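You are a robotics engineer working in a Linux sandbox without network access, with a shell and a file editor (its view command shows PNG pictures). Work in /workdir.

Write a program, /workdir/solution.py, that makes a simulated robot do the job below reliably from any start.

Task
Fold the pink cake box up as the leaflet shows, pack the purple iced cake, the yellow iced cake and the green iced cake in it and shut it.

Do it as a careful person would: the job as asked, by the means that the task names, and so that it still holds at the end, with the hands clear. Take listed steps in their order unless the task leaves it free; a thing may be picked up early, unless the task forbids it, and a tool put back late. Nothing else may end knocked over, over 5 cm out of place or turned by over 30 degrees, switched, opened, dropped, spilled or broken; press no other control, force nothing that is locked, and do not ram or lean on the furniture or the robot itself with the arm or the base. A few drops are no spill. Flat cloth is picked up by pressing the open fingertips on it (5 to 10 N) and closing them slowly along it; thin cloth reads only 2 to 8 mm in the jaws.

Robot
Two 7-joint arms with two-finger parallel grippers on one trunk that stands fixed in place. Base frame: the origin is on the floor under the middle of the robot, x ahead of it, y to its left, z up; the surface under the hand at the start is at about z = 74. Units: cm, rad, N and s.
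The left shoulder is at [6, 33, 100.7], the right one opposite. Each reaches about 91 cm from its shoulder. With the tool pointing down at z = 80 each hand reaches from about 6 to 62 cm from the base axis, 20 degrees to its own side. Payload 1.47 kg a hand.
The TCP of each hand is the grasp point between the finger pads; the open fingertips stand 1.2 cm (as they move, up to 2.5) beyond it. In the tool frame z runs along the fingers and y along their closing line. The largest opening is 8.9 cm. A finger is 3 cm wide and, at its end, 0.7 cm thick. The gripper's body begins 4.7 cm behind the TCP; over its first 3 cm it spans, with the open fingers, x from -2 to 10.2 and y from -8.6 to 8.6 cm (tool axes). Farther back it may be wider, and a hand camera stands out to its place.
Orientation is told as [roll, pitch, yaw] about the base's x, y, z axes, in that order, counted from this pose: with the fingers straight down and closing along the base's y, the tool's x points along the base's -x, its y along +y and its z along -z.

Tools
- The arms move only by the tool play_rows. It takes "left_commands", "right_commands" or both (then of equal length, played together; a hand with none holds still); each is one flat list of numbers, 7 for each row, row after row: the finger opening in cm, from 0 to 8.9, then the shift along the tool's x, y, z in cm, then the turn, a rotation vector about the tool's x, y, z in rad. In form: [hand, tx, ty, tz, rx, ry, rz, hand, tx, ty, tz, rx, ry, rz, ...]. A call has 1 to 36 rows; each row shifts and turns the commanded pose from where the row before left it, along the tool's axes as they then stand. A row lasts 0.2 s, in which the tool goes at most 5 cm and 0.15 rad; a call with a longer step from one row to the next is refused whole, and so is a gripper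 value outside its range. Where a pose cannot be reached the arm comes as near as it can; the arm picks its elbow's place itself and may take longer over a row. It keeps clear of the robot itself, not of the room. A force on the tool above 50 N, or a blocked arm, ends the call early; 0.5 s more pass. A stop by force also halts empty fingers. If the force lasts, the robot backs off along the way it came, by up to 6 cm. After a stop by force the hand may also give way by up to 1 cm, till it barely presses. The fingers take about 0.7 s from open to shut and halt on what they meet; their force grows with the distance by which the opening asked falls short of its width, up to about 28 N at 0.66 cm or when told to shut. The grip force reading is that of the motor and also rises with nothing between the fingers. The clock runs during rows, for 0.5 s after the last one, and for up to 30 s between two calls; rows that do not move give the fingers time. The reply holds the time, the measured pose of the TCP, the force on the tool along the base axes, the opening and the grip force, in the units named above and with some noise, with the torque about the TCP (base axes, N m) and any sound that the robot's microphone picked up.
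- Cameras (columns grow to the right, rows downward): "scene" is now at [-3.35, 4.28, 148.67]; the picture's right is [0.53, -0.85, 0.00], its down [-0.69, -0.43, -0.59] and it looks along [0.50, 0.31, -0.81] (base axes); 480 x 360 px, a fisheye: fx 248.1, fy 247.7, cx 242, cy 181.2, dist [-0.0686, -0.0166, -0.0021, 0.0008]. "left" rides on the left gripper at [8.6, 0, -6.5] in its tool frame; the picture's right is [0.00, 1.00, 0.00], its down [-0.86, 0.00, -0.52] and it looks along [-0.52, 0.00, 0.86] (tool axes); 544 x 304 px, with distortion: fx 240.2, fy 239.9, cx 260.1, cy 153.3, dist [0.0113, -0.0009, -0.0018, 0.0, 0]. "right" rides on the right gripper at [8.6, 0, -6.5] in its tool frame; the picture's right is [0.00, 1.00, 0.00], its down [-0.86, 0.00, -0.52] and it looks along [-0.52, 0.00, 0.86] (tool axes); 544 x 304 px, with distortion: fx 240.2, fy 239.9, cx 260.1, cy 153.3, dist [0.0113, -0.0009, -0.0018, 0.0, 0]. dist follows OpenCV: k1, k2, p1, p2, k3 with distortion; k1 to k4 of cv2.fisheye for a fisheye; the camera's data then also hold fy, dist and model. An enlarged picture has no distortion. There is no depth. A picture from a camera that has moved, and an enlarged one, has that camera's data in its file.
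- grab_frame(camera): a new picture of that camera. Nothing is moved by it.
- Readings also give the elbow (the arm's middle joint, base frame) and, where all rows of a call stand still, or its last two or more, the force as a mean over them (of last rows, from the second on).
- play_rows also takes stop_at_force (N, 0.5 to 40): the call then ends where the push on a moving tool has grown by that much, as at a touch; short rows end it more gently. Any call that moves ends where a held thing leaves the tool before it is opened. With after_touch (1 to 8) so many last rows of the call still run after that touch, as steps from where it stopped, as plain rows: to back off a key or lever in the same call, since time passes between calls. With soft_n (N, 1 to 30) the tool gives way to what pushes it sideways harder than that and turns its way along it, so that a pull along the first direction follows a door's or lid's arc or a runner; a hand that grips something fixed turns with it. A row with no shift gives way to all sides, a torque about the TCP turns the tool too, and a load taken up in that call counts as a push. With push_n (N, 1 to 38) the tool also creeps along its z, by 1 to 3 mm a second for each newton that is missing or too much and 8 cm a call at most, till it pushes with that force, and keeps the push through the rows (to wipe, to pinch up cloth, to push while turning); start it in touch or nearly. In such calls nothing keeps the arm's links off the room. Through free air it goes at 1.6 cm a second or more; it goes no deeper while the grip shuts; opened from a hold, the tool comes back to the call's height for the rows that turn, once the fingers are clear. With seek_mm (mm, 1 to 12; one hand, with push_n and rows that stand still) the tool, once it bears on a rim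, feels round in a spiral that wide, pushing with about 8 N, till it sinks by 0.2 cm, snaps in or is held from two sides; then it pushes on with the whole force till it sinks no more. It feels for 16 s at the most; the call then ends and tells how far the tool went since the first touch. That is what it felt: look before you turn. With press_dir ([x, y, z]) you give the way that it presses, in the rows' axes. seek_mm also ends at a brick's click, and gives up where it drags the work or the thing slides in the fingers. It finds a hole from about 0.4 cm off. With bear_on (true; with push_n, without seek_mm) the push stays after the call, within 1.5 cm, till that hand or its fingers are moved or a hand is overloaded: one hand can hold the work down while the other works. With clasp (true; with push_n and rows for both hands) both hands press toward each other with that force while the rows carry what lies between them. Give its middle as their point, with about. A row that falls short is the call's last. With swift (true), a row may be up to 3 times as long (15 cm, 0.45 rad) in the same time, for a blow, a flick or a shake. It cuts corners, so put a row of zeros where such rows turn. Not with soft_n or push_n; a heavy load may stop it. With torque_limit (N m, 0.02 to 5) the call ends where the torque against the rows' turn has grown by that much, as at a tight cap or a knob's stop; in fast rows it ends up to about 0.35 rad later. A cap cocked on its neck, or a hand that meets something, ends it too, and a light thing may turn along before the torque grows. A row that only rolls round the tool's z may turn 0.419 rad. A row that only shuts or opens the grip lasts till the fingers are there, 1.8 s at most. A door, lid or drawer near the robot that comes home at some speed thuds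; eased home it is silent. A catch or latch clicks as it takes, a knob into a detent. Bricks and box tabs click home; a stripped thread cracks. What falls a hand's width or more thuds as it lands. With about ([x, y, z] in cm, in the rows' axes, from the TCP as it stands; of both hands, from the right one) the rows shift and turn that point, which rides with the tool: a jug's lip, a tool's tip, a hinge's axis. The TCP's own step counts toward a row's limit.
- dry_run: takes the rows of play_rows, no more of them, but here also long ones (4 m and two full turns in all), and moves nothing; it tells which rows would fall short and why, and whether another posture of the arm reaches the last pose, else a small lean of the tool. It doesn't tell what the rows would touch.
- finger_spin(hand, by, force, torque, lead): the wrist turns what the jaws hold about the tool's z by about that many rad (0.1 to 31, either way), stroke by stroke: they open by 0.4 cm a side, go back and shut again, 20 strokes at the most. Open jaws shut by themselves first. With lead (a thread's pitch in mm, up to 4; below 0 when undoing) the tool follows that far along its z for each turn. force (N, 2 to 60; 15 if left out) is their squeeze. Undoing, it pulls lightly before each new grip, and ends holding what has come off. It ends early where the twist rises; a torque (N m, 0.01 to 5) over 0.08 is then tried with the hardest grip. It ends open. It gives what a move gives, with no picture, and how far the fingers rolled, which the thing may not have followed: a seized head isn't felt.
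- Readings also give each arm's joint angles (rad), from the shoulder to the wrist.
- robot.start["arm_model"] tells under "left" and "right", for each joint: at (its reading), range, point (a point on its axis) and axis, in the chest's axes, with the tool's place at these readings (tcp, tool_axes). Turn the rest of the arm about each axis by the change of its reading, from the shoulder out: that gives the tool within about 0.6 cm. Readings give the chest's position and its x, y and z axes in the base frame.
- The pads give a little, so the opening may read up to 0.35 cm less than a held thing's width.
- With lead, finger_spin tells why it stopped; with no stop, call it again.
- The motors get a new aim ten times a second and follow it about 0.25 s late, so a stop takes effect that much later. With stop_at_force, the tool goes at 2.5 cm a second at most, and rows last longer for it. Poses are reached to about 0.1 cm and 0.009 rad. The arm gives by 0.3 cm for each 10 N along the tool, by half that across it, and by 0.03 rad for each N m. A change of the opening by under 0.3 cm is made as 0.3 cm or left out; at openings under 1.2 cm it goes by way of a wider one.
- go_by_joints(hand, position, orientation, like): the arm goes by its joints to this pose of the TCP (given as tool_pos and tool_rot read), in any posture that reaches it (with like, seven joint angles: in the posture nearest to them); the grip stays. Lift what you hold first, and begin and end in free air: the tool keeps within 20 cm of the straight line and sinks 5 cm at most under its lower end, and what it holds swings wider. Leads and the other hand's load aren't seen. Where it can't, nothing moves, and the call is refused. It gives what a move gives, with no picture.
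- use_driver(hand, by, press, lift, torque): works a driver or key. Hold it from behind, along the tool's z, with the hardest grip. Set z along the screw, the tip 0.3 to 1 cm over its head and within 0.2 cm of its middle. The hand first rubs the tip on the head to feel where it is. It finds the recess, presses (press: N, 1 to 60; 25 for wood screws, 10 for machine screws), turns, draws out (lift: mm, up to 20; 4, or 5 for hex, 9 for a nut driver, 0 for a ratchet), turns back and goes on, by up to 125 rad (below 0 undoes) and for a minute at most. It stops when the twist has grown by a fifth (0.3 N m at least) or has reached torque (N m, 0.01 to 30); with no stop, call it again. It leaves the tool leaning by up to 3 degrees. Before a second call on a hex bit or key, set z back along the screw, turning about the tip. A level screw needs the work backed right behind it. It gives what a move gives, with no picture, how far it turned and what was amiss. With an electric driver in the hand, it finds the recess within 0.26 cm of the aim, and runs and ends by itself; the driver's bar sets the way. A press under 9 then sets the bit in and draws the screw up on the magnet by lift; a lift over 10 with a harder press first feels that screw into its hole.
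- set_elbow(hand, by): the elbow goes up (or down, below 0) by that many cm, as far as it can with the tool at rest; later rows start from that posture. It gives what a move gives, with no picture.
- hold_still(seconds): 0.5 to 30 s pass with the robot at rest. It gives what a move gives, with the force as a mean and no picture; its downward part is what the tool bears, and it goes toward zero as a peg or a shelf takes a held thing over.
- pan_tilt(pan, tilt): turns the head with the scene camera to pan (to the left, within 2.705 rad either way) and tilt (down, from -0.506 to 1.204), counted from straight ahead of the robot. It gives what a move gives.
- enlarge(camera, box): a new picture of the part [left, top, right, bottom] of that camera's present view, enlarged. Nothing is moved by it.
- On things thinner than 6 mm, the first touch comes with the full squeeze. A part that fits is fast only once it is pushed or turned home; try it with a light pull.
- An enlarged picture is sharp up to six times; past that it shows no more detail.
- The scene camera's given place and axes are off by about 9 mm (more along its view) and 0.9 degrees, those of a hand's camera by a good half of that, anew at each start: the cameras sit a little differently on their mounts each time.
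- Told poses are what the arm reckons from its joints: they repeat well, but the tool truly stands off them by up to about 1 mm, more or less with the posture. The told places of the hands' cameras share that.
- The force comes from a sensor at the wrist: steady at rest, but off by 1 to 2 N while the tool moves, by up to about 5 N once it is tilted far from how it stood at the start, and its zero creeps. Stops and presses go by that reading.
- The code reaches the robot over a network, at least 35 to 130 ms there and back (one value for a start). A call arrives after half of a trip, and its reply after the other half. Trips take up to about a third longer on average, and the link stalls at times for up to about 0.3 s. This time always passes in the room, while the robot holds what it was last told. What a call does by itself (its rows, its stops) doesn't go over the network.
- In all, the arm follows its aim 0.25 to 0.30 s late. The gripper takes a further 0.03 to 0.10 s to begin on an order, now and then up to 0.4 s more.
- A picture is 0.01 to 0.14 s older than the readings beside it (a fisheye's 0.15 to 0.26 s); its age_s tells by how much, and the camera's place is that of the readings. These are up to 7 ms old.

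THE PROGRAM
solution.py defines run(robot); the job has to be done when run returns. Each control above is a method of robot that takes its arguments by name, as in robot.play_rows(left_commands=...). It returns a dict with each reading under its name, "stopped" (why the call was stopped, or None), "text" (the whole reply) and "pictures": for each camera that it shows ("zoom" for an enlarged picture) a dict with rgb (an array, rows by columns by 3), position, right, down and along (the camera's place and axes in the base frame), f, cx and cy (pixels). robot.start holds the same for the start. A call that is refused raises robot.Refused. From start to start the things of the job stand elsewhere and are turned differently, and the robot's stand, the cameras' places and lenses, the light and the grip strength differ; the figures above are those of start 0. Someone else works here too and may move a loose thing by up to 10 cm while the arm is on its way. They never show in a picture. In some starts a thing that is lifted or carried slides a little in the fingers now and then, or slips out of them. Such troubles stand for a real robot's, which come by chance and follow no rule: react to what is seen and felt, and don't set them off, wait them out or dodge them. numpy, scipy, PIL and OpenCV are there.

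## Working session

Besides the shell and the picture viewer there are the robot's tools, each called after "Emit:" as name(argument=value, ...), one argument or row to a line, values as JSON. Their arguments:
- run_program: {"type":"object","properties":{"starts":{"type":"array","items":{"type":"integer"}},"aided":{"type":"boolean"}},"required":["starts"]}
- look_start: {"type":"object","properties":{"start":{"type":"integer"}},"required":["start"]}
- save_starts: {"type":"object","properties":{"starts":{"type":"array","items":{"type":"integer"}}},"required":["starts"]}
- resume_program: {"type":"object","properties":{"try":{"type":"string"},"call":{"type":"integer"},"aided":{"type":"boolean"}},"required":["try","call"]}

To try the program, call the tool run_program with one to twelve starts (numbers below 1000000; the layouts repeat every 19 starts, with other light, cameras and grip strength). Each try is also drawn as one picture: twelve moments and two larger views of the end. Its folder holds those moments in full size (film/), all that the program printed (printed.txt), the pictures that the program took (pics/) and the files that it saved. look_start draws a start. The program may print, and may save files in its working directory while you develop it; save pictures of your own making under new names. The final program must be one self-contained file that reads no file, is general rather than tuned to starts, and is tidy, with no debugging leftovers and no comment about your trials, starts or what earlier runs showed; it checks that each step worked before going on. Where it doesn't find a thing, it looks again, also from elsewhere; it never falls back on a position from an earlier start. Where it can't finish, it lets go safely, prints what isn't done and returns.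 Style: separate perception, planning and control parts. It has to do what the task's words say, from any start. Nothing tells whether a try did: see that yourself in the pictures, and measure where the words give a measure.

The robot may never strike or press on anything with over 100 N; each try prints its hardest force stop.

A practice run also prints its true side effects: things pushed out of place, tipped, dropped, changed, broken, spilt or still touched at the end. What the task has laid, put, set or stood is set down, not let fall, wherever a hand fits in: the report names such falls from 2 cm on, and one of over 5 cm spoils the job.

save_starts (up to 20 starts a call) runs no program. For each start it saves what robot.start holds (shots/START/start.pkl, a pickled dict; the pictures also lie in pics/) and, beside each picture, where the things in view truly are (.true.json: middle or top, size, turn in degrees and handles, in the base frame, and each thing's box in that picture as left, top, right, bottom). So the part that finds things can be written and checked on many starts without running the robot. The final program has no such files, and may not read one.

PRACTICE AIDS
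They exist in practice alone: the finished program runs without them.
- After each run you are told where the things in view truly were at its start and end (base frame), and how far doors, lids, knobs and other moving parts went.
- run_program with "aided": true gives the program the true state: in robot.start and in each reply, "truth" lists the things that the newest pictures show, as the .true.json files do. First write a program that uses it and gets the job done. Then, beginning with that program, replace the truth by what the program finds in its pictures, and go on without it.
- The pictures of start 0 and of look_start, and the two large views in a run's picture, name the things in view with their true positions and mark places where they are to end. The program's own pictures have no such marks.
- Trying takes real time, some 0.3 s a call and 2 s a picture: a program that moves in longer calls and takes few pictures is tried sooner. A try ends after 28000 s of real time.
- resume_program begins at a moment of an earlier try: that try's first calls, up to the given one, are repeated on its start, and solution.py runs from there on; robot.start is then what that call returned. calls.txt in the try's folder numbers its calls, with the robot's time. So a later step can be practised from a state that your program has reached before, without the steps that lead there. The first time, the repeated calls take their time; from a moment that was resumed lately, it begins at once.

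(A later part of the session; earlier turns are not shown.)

```bash
cd /workdir; ls -la . src dev runs | head -150
```

```text
.:
total 64
drwxr-xr-x  8 agent agent  4096 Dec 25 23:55 .
drwxr-xr-x 22 root  root   4096 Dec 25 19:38 ..
drwxr-xr-x  2 agent agent  4096 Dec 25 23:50 dev
drwxr-xr-x  2 agent agent  4096 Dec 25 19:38 pics
drwxr-xr-x 51 agent agent  4096 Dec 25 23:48 runs
drwxr-xr-x 21 agent agent  4096 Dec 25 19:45 shots
-rw-r--r--  1 agent agent 24209 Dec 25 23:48 solution.py
drwxr-xr-x  2 agent agent  4096 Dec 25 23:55 src
drwxr-xr-x  3 agent agent  4096 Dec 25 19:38 start0

dev:
total 132
drwxr-xr-x 2 agent agent  4096 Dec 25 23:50 .
drwxr-xr-x 8 agent agent  4096 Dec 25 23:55 ..
-rw-r--r-- 1 agent agent  1655 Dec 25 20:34 arm.py
-rw-r--r-- 1 agent agent  1046 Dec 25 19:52 cam.py
-rw-r--r-- 1 agent agent   495 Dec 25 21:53 crop.py
-rw-r--r-- 1 agent agent  1561 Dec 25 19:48 e1.py
-rw-r--r-- 1 agent agent   553 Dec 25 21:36 e10.py
-rw-r--r-- 1 agent agent   948 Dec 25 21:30 e11.py
-rw-r--r-- 1 agent agent   799 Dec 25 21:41 e12.py
-rw-r--r-- 1 agent agent   679 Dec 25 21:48 e13.py
-rw-r--r-- 1 agent agent   464 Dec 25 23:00 e14.py
-rw-r--r-- 1 agent agent   758 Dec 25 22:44 e15.py
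-rw-r--r-- 1 agent agent   791 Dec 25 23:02 e16.py
-rw-r--r-- 1 agent agent  1918 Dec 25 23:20 e17.py
-rw-r--r-- 1 agent agent  1620 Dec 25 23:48 e18.py
-rw-r--r-- 1 agent agent  1620 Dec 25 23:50 e18_ok.py
-rw-r--r-- 1 agent agent  1215 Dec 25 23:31 e19.py
-rw-r--r-- 1 agent agent   896 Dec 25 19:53 e2.py
-rw-r--r-- 1 agent agent  1021 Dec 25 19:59 e3.py
-rw-r--r-- 1 agent agent  1487 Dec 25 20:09 e4.py
-rw-r--r-- 1 agent agent  1062 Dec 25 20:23 e5.py
-rw-r--r-- 1 agent agent   361 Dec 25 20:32 e6.py
-rw-r--r-- 1 agent agent   725 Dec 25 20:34 e7.py
-rw-r--r-- 1 agent agent   749 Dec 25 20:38 e8.py
-rw-r--r-- 1 agent agent   690 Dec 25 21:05 e9.py
-rw-r--r-- 1 agent agent  3088 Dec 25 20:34 kin.py
-rw-r--r-- 1 agent agent  5885 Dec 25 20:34 lib0.py
-rw-r--r-- 1 agent agent    72 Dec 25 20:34 mk.sh
-rw-r--r-- 1 agent agent   825 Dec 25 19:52 mont.py
-rw-r--r-- 1 agent agent 11961 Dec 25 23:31 steps.py

runs:
total 204
drwxr-xr-x 51 agent agent 4096 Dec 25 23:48 .
drwxr-xr-x  8 agent agent 4096 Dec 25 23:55 ..
drwxr-xr-x  4 agent agent 4096 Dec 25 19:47 002_start0
drwxr-xr-x  4 agent agent 4096 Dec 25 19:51 003_start0
drwxr-xr-x  4 agent agent 4096 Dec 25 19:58 004_start9
drwxr-xr-x  4 agent agent 4096 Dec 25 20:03 005_start9
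drwxr-xr-x  4 agent agent 4096 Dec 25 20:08 006_start9
drwxr-xr-x  4 agent agent 4096 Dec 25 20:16 007_start9
drwxr-xr-x  4 agent agent 4096 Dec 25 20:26 008_start9
drwxr-xr-x  4 agent agent 4096 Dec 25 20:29 009_start18
drwxr-xr-x  4 agent agent 4096 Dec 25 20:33 010_start18
drwxr-xr-x  4 agent agent 4096 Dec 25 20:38 011_start18
drwxr-xr-x  4 agent agent 4096 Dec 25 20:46 012_start18
drwxr-xr-x  4 agent agent 4096 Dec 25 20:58 013_start18
drwxr-xr-x  4 agent agent 4096 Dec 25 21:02 014_start18
drwxr-xr-x  4 agent agent 4096 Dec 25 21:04 015_start18
drwxr-xr-x  4 agent agent 4096 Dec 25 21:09 016_start18
drwxr-xr-x  4 agent agent 4096 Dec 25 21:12 017_start18
drwxr-xr-x  4 agent agent 4096 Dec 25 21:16 018_start18
drwxr-xr-x  4 agent agent 4096 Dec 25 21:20 019_start18
drwxr-xr-x  4 agent agent 4096 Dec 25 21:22 020_start18
drwxr-xr-x  4 agent agent 4096 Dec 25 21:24 021_start18
drwxr-xr-x  4 agent agent 4096 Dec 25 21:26 022_start18
drwxr-xr-x  4 agent agent 4096 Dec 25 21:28 023_start18
drwxr-xr-x  4 agent agent 4096 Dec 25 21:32 024_start18
drwxr-xr-x  4 agent agent 4096 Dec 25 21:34 025_start18
drwxr-xr-x  4 agent agent 4096 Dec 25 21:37 026_start18
drwxr-xr-x  4 agent agent 4096 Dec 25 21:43 027_start18
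drwxr-xr-x  4 agent agent 4096 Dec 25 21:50 028_start18
drwxr-xr-x  4 agent agent 4096 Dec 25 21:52 029_start18
drwxr-xr-x  4 agent agent 4096 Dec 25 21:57 030_start18
drwxr-xr-x  4 agent agent 4096 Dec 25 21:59 031_start18
drwxr-xr-x  4 agent agent 4096 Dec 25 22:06 032_start18
drwxr-xr-x  4 agent agent 4096 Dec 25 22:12 033_start18
drwxr-xr-x  4 agent agent 4096 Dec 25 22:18 034_start18
drwxr-xr-x  4 agent agent 4096 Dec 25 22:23 035_start18
drwxr-xr-x  4 agent agent 4096 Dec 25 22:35 036_start18
drwxr-xr-x  4 agent agent 4096 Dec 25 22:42 037_start18
drwxr-xr-x  4 agent agent 4096 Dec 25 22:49 038_start18
drwxr-xr-x  4 agent agent 4096 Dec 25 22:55 039_start18
drwxr-xr-x  4 agent agent 4096 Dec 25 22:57 040_start18
drwxr-xr-x  4 agent agent 4096 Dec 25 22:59 041_start18
drwxr-xr-x  4 agent agent 4096 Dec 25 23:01 042_start18
drwxr-xr-x  4 agent agent 4096 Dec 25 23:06 043_start18
drwxr-xr-x  4 agent agent 4096 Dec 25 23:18 044_start18
drwxr-xr-x  4 agent agent 4096 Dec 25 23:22 045_start18
drwxr-xr-x  4 agent agent 4096 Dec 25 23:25 046_start18
drwxr-xr-x  4 agent agent 4096 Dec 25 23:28 047_start18
drwxr-xr-x  4 agent agent 4096 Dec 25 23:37 048_start18
drwxr-xr-x  4 agent agent 4096 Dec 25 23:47 049_start18
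drwxr-xr-x  4 agent agent 4096 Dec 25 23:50 050_start18

src:
total 32
drwxr-xr-x 2 agent agent  4096 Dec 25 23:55 .
drwxr-xr-x 8 agent agent  4096 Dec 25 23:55 ..
-rw-r--r-- 1 agent agent  5279 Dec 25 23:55 p1.py
-rw-r--r-- 1 agent agent 16075 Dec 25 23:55 p2.py
```

```bash
cd /workdir; cat src/p1.py src/p2.py
```

```text
"""Fold the pink cake box, pack the three iced cakes in it and shut it.

The flat blank is slid round until its front points to the robot's right. One hand then holds it down while
the other raises each panel and bends it past upright, so that it springs back to where it belongs.

Parts: geometry, perception, planning, control, the job. Lengths are in cm, angles in degrees.
Box frame: origin on the table under the middle of the floor, y toward the lid, z up.
"""
import re
from collections import namedtuple

import cv2
import numpy as np
from scipy.spatial.transform import Rotation

# ======================================================================================================
# Geometry
# ======================================================================================================

LEFT, RIGHT, SCENE = 'left', 'right', 'scene'
CAKES = ('purple', 'yellow', 'green')
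NOMINAL_TABLE = 74.0
HALF = 0.135            # half the card's thickness
WALL = 4.3              # height of the walls
HALF_WIDTH, HALF_DEPTH = 8.65, 6.65
LID = 12.3              # from the lid's hinge to its flap


class Trouble(Exception):
    """A step could not be done."""


def vec(*parts):
    return np.array(parts, float)


UP = vec(0, 0, 1)


def cos(angle):
    return np.cos(np.radians(angle))


def sin(angle):
    return np.sin(np.radians(angle))


def heading(x, y):
    return np.degrees(np.arctan2(y, x))


def wrap(angle, lowest=-180, period=360):
    return (angle - lowest) % period + lowest


def norm(v):
    return np.linalg.norm(v, axis=-1)


def turn(axis, angle):
    return Rotation.from_rotvec(np.radians(angle) * np.asarray(axis, float)).as_matrix()


class Frame:
    """A place and heading on the table."""

    def __init__(self, x, y, z, yaw=0.0):
        self.origin, self.yaw, self.rot = vec(x, y, z), yaw, turn(UP, yaw)

    def to_world(self, points):
        return self.origin + np.asarray(points, float) @ self.rot.T

    def to_local(self, points):
        return (np.asarray(points, float) - self.origin) @ self.rot


Panel = namedtuple('Panel', 'parent hinge outward outline')


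def lay_out_blank():
    """The panels of the flat blank, parents first. 'near' is the -x half, 'far' the +x half."""
    def strip(name, parent, start, end, width, end_width=None):
        end_width = end_width or width
        panels[name] = Panel(parent, vec(0, start, 0), vec(0, np.sign(end - start), 0),
                             vec((-width, start, 0), (width, start, 0), (end_width, end, 0), (-end_width, end, 0)))

    def pair(name, parent, hinge, outward, outline):
        for half, sign in (('near ', -1), ('far ', 1)):
            mirror = vec(sign, 1, 1)
            panels[half + name] = Panel(parent if parent in panels else half + parent, vec(*hinge, 0) * mirror,
                                        vec(*outward, 0) * mirror, vec(*[(*p, 0) for p in outline]) * mirror)

    panels = {}
    strip('floor', None, -HALF_DEPTH, HALF_DEPTH, HALF_WIDTH)
    strip('front wall', 'floor', -HALF_DEPTH, -10.95, 8.8)
    strip('wall top', 'front wall', -10.95, -11.6, 8.5)
    strip('inner wall', 'wall top', -11.6, -15.8, 8.3, 8.15)
    strip('back wall', 'floor', HALF_DEPTH, 10.95, 8.7)
    strip('lid', 'back wall', 10.95, 23.25, 8.25)
    strip('flap', 'lid', 23.25, 26.8, 7.7, 6.6)
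    pair('side', 'floor', (HALF_WIDTH, 0), (1, 0), [(8.65, -6.4), (12.95, -6.4), (12.95, 6.4), (8.65, 6.4)])
    pair('front ear', 'side', (10.9, -6.4), (0, -1),
         [(9.0, -6.4), (12.8, -6.4), (12.8, -10.3), (12.1, -11.95), (9.0, -11.95)])
    pair('back ear', 'side', (10.9, 6.4), (0, 1), [(9.0, 6.4), (12.8, 6.4), (12.8, 9.9), (12.1, 11.3), (9.0, 11.3)])
    pair('wing', 'lid', (8.25, 19), (1, 0),
         [(8.25, 11.6), (9.6, 12.0), (10.9, 13.3), (11.75, 15.5), (11.75, 21.3), (8.25, 22.6)])
    return panels


PANELS = lay_out_blank()
BLANK = np.vstack([panel.outline for panel in PANELS.values()])


def fold_up(angles):
    """For each panel the (rotation, shift) that takes its place on the blank to its place on the folded box."""
    placed = {'floor': (np.eye(3), HALF * UP)}
    for name, panel in PANELS.items():
        if panel.parent:
            rot, shift = placed[panel.parent]
            own = turn(np.cross(panel.outward, UP), angles[name])
            placed[name] = (rot @ own, shift + rot @ (panel.hinge - own @ panel.hinge))
    return placed


class Box:
    """What is known of the box: its frame, its crease angles, and which of those are only roughly known."""

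    def __init__(self, frame):
        self.frame = frame
        self.angles = dict.fromkeys(PANELS, 0.0)
        self.loose = set()

    def set_angle(self, name, angle, loose=True):
        self.angles[name] = angle
        (self.loose.add if loose else self.loose.discard)(name)

    def is_firm(self, name):
        return name is None or (name not in self.loose and self.is_firm(PANELS[name].parent))

    def slabs(self, angles=None):
        """For each panel its two faces in the world: an array of (face, corner, xyz)."""
        faces = vec(HALF, -HALF)[:, None, None] * UP
        return {name: self.frame.to_world((PANELS[name].outline + faces) @ rot.T + shift)
                for name, (rot, shift) in fold_up(angles or self.angles).items()}


# ======================================================================================================
# Perception
# ======================================================================================================

# Colours as (log red/green, log blue/green), once a camera's cast is taken off.
PINK = vec(0.33, 0.0)
ICING = {'purple': vec(0.23, 0.34), 'yellow': vec(0.13, -0.66), 'green': vec(-0.27, -0.44)}
ICING_LOW, ICING_HIGH = 1.1, 2.3

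Cake = namedtuple('Cake', 'centre yaw misfit')
Area = namedtuple('Area', 'front far right left')


class Camera:
    """What has been learnt about a camera: its colour cast, and its error (turn, shift, swelling of edges)."""

    def __init__(self, name):
        self.name = name
        self.cast = np.zeros(2)
        self.error = np.zeros(7)
        self.spread = vec(*[0.016] * 3, *[0.9] * 3, 0.5) * (1.0 if name == SCENE else 0.6)


class Picture:
    def __init__(self, data, camera):
        self.data, self.camera = data, camera
        self.rgb = cv2.GaussianBlur(np.asarray(data['rgb'], np.float32), (0, 0), 0.7)
        self.axes = vec(data['right'], data['down'], data['along']).T
        self.mount = np.eye(3) if camera.name == SCENE else self.axes

    @property
    def eye(self):
        return self.data['position'] + self.mount @ self.camera.error[3:6]

    def project(self, points):
        axes = Rotation.from_rotvec(self.mount @ self.camera.error[:3]).as_matrix() @ self.axes
        x, y, z = np.moveaxis((points - self.eye) @ axes, -1, 0)
        z = np.maximum(z, 0.3 * np.hypot(x, y) + 1e-6)
        a, b, k = x / z, y / z, self.data.get('dist')
        r2 = a * a + b * b + 1e-12
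        if self.data.get('model') == 'fisheye':
            t = np.arctan(np.sqrt(r2))
            gain = t * np.polyval([*k[::-1], 1], t * t) / np.sqrt(r2)
            a, b = a * gain, b * gain
        elif k is not None:
            gain = np.polyval([k[4], k[1], k[0], 1], r2)
            a, b = (a * gain + 2 * k[2] * a * b + k[3] * (r2 + 2 * a * a),
                    b * gain + 2 * k[3] * a * b + k[2] * (r2 + 2 * b * b))
        focal = self.data['f']
        return np.stack([focal * a + self.data['cx'], self.data.get('fy', focal) * b + self.data['cy']], -1)

    def colours(self, pixels=None):
        """Colours without the cast, at a 2-D array of pixels or of the whole picture; black outside it."""
        rgb = self.rgb if pixels is None else cv2.remap(self.rgb, pixels.astype(np.float32), None, cv2.INTER_LINEAR)
        return rgb / np.exp(vec(self.camera.cast[0], 0, self.camera.cast[1]))

    def colours_at(self, points):
        return self.colours(self.project(points))


def tint(rgb):
    return np.log((rgb[..., ::2] + 4) / (rgb[..., 1:2] + 4))


def is_card(rgb):
    redness, blueness = np.moveaxis(tint(rgb), -1, 0)
    return (redness > 0.14) & (blueness > -0.25)


def is_table(rgb):
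    redness, blueness = np.moveaxis(tint(rgb), -1, 0)
    return (blueness - redness > 0.2) & (redness < -0.03) & (blueness > 0.03)


def plan_view(centre, half_x, half_y, cell):
    """A level grid of points round a centre; rows run along y, columns along x."""
    x, y = np.meshgrid(np.arange(-half_x, half_x + cell / 2, cell), np.arange(-half_y, half_y + cell / 2, cell))
    return centre + np.stack([x, y, 0 * x], -1)


def fill(image, corners, value):
    hull = cv2.convexHull(np.round(np.clip(corners, -4000, 4000) * 16).astype(np.int32).reshape(-1, 2))
    cv2.fillConvexPoly(image, hull, value, cv2.LINE_AA, 4)


def silhouette(picture, box):
    mask = np.zeros(picture.rgb.shape[:2], np.uint8)
    for slab in box.slabs().values():
        fill(mask, picture.project(slab), 255)
    return mask


def covered(mask, pixels):
    return cv2.remap(mask, pixels.astype(np.float32), None, cv2.INTER_NEAREST) > 127


# ------------------------------------------------------------------------------------------ the box

def search_box(picture, box):
    """Match the box's shape over the whole table; returns the best frame and how well it fits (0 to 1)."""
    cell, reach, (x, y, z) = 0.5, 36, box.frame.origin
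    grid = plan_view(vec(50, 10, z), 70, 85, cell)
    rgb = picture.colours_at(grid)
    card = (is_card(rgb) & (tint(rgb)[..., 1] < 0.3)).astype(np.float32)
    table = is_table(rgb).astype(np.float32)
    trial, best = Box(None), (-np.inf, box.frame)
    trial.angles = box.angles
    for yaw in range(-180, 180, 4):
        trial.frame = Frame(x, y, z, yaw)
        shape = np.zeros((int(2 * reach / cell) + 1,) * 2, np.uint8)
        for slab in trial.slabs().values():
            ray = slab - picture.eye
            shadow = picture.eye + ray * (z - picture.eye[2]) / ray[..., 2:]
            fill(shape, ((shadow - trial.frame.origin)[..., :2] + reach) / cell, 255)
        shape = (shape > 127).astype(np.float32)
        ring = cv2.dilate(shape, np.ones((9, 9))) - shape
        score = (cv2.filter2D(card - table, -1, shape) - cv2.filter2D(card, -1, ring)) / shape.sum()
        row, column = np.unravel_index(score.argmax(), score.shape)
        if score[row, column] > best[0]:
            best = (score[row, column], Frame(*grid[row, column], yaw))
    return best[1], best[0]


def learn_cast(picture, box):
    """Take the camera's colour cast from the flat blank."""
    rgb = picture.colours_at(box.frame.to_world(plan_view(vec(0, 5, 2 * HALF), 6, 16, 1)))
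    card = is_card(rgb)
    if card.sum() > 60:
        picture.camera.cast = picture.camera.cast + np.median(tint(rgb)[card], 0) - PINK


def rim_points(box):
    """Points along the edges of the firm panels (box frame), with the edge's direction, the way out of the
    panel, the panel's normal and whether the edge is a crease."""
    rows = []
    for name, (rot, shift) in fold_up(box.angles).items():
        if not box.is_firm(name):
            continue
        outline = PANELS[name].outline
        creases = [p for n, p in PANELS.items() if p.parent and name in (n, p.parent)]
        for start, end in zip(outline, np.roll(outline, -1, 0)):
            length = norm(end - start)
            along = (end - start) / length
            out = np.cross(along, UP)
            out *= np.sign(out @ (start - outline.mean(0)))
            crease = any(abs(((start + end) / 2 - p.hinge) @ p.outward) < 0.01 for p in creases)
            rows += [[rot @ (start + along * s) + shift, rot @ along, rot @ out, rot @ UP, crease * UP]
                     for s in np.arange(0.45, length - 0.3, 0.5)]
    return np.array(rows).transpose(1, 0, 2)


class Outline:
    """The places where one picture shows card meeting table, each paired with a point of the box."""

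    def __init__(self, picture, box, rim, reach):
        points, along, out, face, crease = rim
        world, rot = box.frame.to_world(points), box.frame.rot
        ray = world - picture.eye
        across = np.cross(ray, along @ rot.T)
        across /= norm(across)[:, None]
        across *= np.sign(np.sum(across * (out @ rot.T), 1))[:, None]
        face = face @ rot.T
        swell = -HALF * np.sign(np.sum(face * ray, 1)) * np.sum(face * across, 1)
        swell = np.where(crease[:, 2] > 0, HALF, np.maximum(swell, 0.3 * swell))
        world = world + across * swell[:, None]
        pixels = picture.project(world)
        tangent = picture.project(world + 0.1 * along @ rot.T) - pixels
        normal = tangent[:, ::-1] * (1, -1) / (norm(tangent)[:, None] + 1e-9)
        scale = np.sum((picture.project(world + 0.1 * across) - pixels) * normal, 1) / 0.1
        normal *= np.sign(scale)[:, None]
        clear = 2.5 + np.abs(scale)[:, None, None] * vec(0.15, 0.5)[:, None]
        free = ~covered(silhouette(picture, box), pixels[:, None] + clear * normal[:, None]).any(1)
        free &= (ray @ picture.axes[:, 2] > 0.5 * norm(ray))
        free &= np.all((pixels > 4) & (pixels < vec(*picture.rgb.shape[1::-1]) - 5), 1)
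        self.picture, self.points = picture, box.frame.to_local(world[free])
        self.normal, self.seen, self.misses = normal[free], pixels[free], 0
        if free.any():
            self._find_edges(reach * np.median(np.abs(scale[free])))

    def _find_edges(self, reach):
        """Search along each normal, in half pixels, for card on the inside and table on the outside."""
        gap, count = 7, int(2 * reach) + 2
        steps = np.arange(-count - gap, count + gap + 1) / 2
        rgb = self.picture.colours(self.seen[:, None] + steps[:, None] * self.normal[:, None])
        card, table, redness = is_card(rgb), is_table(rgb), rgb[..., 0] - 1.06 * rgb[..., 1]
        valid = card[:, :-2 * gap] & table[:, 2 * gap:]
        drop = np.where(valid, (redness[:, :-4] - redness[:, 4:])[:, gap - 2:2 - gap], 0)
        first = drop.argmax(1)
        window = np.take_along_axis(redness, first[:, None] + np.arange(2 * gap + 1), 1)
        inside, outside = window[:, :2].mean(1, keepdims=True), window[:, -2:].mean(1, keepdims=True)
        share = np.clip((window - outside) / np.maximum(inside - outside, 1), 0, 1).sum(1)
        offset = steps[first] + (share - 0.5) / 2
        found = drop.max(1) > 2
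        self.misses = int(np.sum(~found & (table[:, :gap].all(1) | card[:, -gap:].all(1))))
        self.seen = (self.seen + offset[:, None] * self.normal)[found]
        self.points, self.normal = self.points[found], self.normal[found]

    def residuals(self, frame):
        pixels = self.picture.project(frame.to_world(self.points))
        return np.sum((pixels - self.seen) * self.normal, 1) + self.picture.camera.error[6]


def fit_box(box, pictures, calibrate=False, reaches=(1.2, 0.5, 0.3)):
    """Move the box's frame onto its outline in the pictures. With calibrate, the table's height and the
    cameras' errors are fitted too. Returns the share of the outline that agrees and its length in points."""
    cameras = list(dict.fromkeys(p.camera for p in pictures)) if calibrate else []
    state = np.concatenate([box.frame.origin, [box.frame.yaw]] + [c.error for c in cameras])
    prior = np.concatenate([state[:4], np.zeros(7 * len(cameras))])
    spread = np.concatenate([(1, 1, 2 if calibrate else 1e-4, 3)] + [c.spread for c in cameras])
    rim = rim_points(box)

    def residuals(values):
        box.frame = Frame(*values[:4])
        for i, camera in enumerate(cameras):
            camera.error = values[4 + 7 * i:11 + 7 * i]
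        return np.concatenate([outline.residuals(box.frame) for outline in outlines])

    for reach in reaches:
        outlines = [Outline(picture, box, rim, reach) for picture in pictures]
        for _ in range(5):
            misfit = residuals(state)
            slope = np.stack([residuals(state + 1e-4 * step) - misfit for step in np.eye(len(state))], 1) / 1e-4
            weight = 1 / (1 + (misfit / (2.5 * reach)) ** 2)
            state = state - np.linalg.solve(slope.T @ (weight[:, None] * slope) + np.diag(spread ** -2.0),
                                            slope.T @ (weight * misfit) + (state - prior) / spread ** 2)
        misfit = residuals(state)
    agreeing = int(np.sum(np.abs(misfit) < 2.5))
    return agreeing / max(1, len(misfit) + sum(outline.misses for outline in outlines)), agreeing


def draw_box(picture, slabs):
    """The box as the picture should show it: 0 for table, 120 for the card's cut edges, 240 for its faces."""
    image, eye = np.zeros(picture.rgb.shape[:2], np.uint8), picture.eye
    for slab in sorted(slabs.values(), key=lambda s: 10 * s[..., 2].mean() - norm(s.mean((0, 1)) - eye)):
        pixels = picture.project(slab)
        fill(image, pixels, 120)
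        fill(image, pixels[norm(slab.mean(1) - eye).argmin()], 240)
    return image


def measure_crease(box, pictures, name, lowest, highest):
    """The angle of one crease at which the drawn box looks most like the pictures."""
    seen = []
    for picture in pictures:
        rgb = picture.colours()
        other = cv2.morphologyEx((~is_card(rgb) & ~is_table(rgb)).astype(np.uint8), cv2.MORPH_OPEN, np.ones((7, 7)))
        seen.append((np.interp(tint(rgb)[..., 0], (-0.1, 0.28), (0, 240)).astype(np.float32),
                     1 - cv2.dilate(other, np.ones((5, 5)))))

    def misfit(angle):
        slabs = box.slabs({**box.angles, name: angle})
        return sum(np.sum(np.abs(draw_box(picture, slabs) - image) * usable)
                   for picture, (image, usable) in zip(pictures, seen))

    rough = min(np.arange(lowest, highest + 1, 2.0), key=misfit)
    return min(rough + np.arange(-1.5, 2, 0.5), key=misfit)


# ---------------------------------------------------------------------------------------- the cakes

def icing_mask(rgb, colour):
    shade = tint(rgb)
    mask = (norm(shade - ICING[colour]) < (0.17 if colour == 'purple' else 0.26)) & (rgb.max(-1) > 60)
    mask = cv2.morphologyEx(mask.astype(np.uint8), cv2.MORPH_CLOSE, np.ones((5, 5)))
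    return cv2.morphologyEx(mask, cv2.MORPH_OPEN, np.ones((5, 5)))


def find_cake(picture, colour, near, reach):
    """The oval of that icing within reach of a point on the table that stands free on table or card, or None."""
    cell, middle = 0.1 if reach < 20 else 0.2, (ICING_LOW + ICING_HIGH) / 2
    grid = plan_view(near + middle * UP, reach, reach, cell)
    rgb = picture.colours_at(grid)
    ground = is_table(rgb) | (is_card(rgb) & (tint(rgb)[..., 1] > -0.15))
    bearings = np.arange(0, 360, 10)
    normals = np.stack([cos(bearings), sin(bearings)], 1)
    waves = np.column_stack([normals, cos(2 * bearings), sin(2 * bearings), np.ones(len(bearings))])
    found = []
    for contour in cv2.findContours(icing_mask(rgb, colour), cv2.RETR_EXTERNAL, cv2.CHAIN_APPROX_NONE)[0]:
        if not 11 < cv2.contourArea(contour) * cell ** 2 < 34:
            continue
        edge = grid[contour[:, 0, 1], contour[:, 0, 0]]
        ray = edge.mean(0) - picture.eye
        smear = ray[:2] / ray[2] * (ICING_HIGH - ICING_LOW) / 2
        support = (edge[:, :2] @ normals.T).max(0) - np.abs(normals @ smear)
        x, y, c, s, radius = shape = np.linalg.lstsq(waves, support, rcond=None)[0]
        misfit = np.std(support - waves @ shape) + abs(radius - 2.5) + abs(np.hypot(c, s) - 0.4)
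        ring = np.abs(norm(grid[..., :2] - (x, y)) - 4.8) < 0.5
        if misfit < 0.75 and ground[ring].mean() > 0.45:
            found.append(Cake(vec(x, y, near[2]), heading(c, s) / 2, misfit))
    return min(found, key=lambda cake: cake.misfit, default=None)


def icing_share(picture, colour, point):
    """How much of the top of a cake standing at the point shows that icing."""
    return icing_mask(picture.colours_at(plan_view(point + 2.4 * UP, 1.6, 1.6, 0.1)), colour).mean()


# ---------------------------------------------------------------------------------------- the table

def find_area(pictures, box, cakes):
    """The rectangle of free table top round the blank, grown until each side meets an edge or a thing."""
    cell = 0.25
    grid = plan_view(box.frame.origin, 60, 70, cell)
    free = np.zeros(grid.shape[:2], bool)
    for picture in pictures:
        pixels = picture.project(grid)
        rgb = picture.colours(pixels)
        table = is_table(rgb)
        free |= table & (rgb[..., 2] > 0.5 * np.median(rgb[table, 2])) if table.any() else table
        free |= covered(cv2.dilate(silhouette(picture, box), np.ones((5, 5))), pixels) & (picture.camera.name == SCENE)
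    for cake in cakes:
        free |= norm(grid - cake.centre) < 5
    blocked = cv2.morphologyEx((~free).astype(np.uint8), cv2.MORPH_OPEN, np.ones((5, 5)))
    middle = box.frame.to_world(vec(0, 5, 0)) - grid[0, 0]
    x0 = x1 = int(middle[0] / cell)
    y0, y1 = int((middle[1] - 15) / cell), int((middle[1] + 15) / cell)
    for _ in range(int(48 / cell)):
        x0 -= x0 > 0 and not blocked[y0:y1 + 1, x0 - 1].any()
        x1 += x1 < grid.shape[1] - 1 and not blocked[y0:y1 + 1, x1 + 1].any()
        y0 -= y0 > 0 and blocked[y0 - 1, x0:x1 + 1].sum() * cell < 3
        y1 += y1 < grid.shape[0] - 1 and blocked[y1 + 1, x0:x1 + 1].sum() * cell < 3
    return Area(grid[0, x0, 0], grid[0, x1, 0], grid[y0, 0, 1], grid[y1, 0, 1])
```

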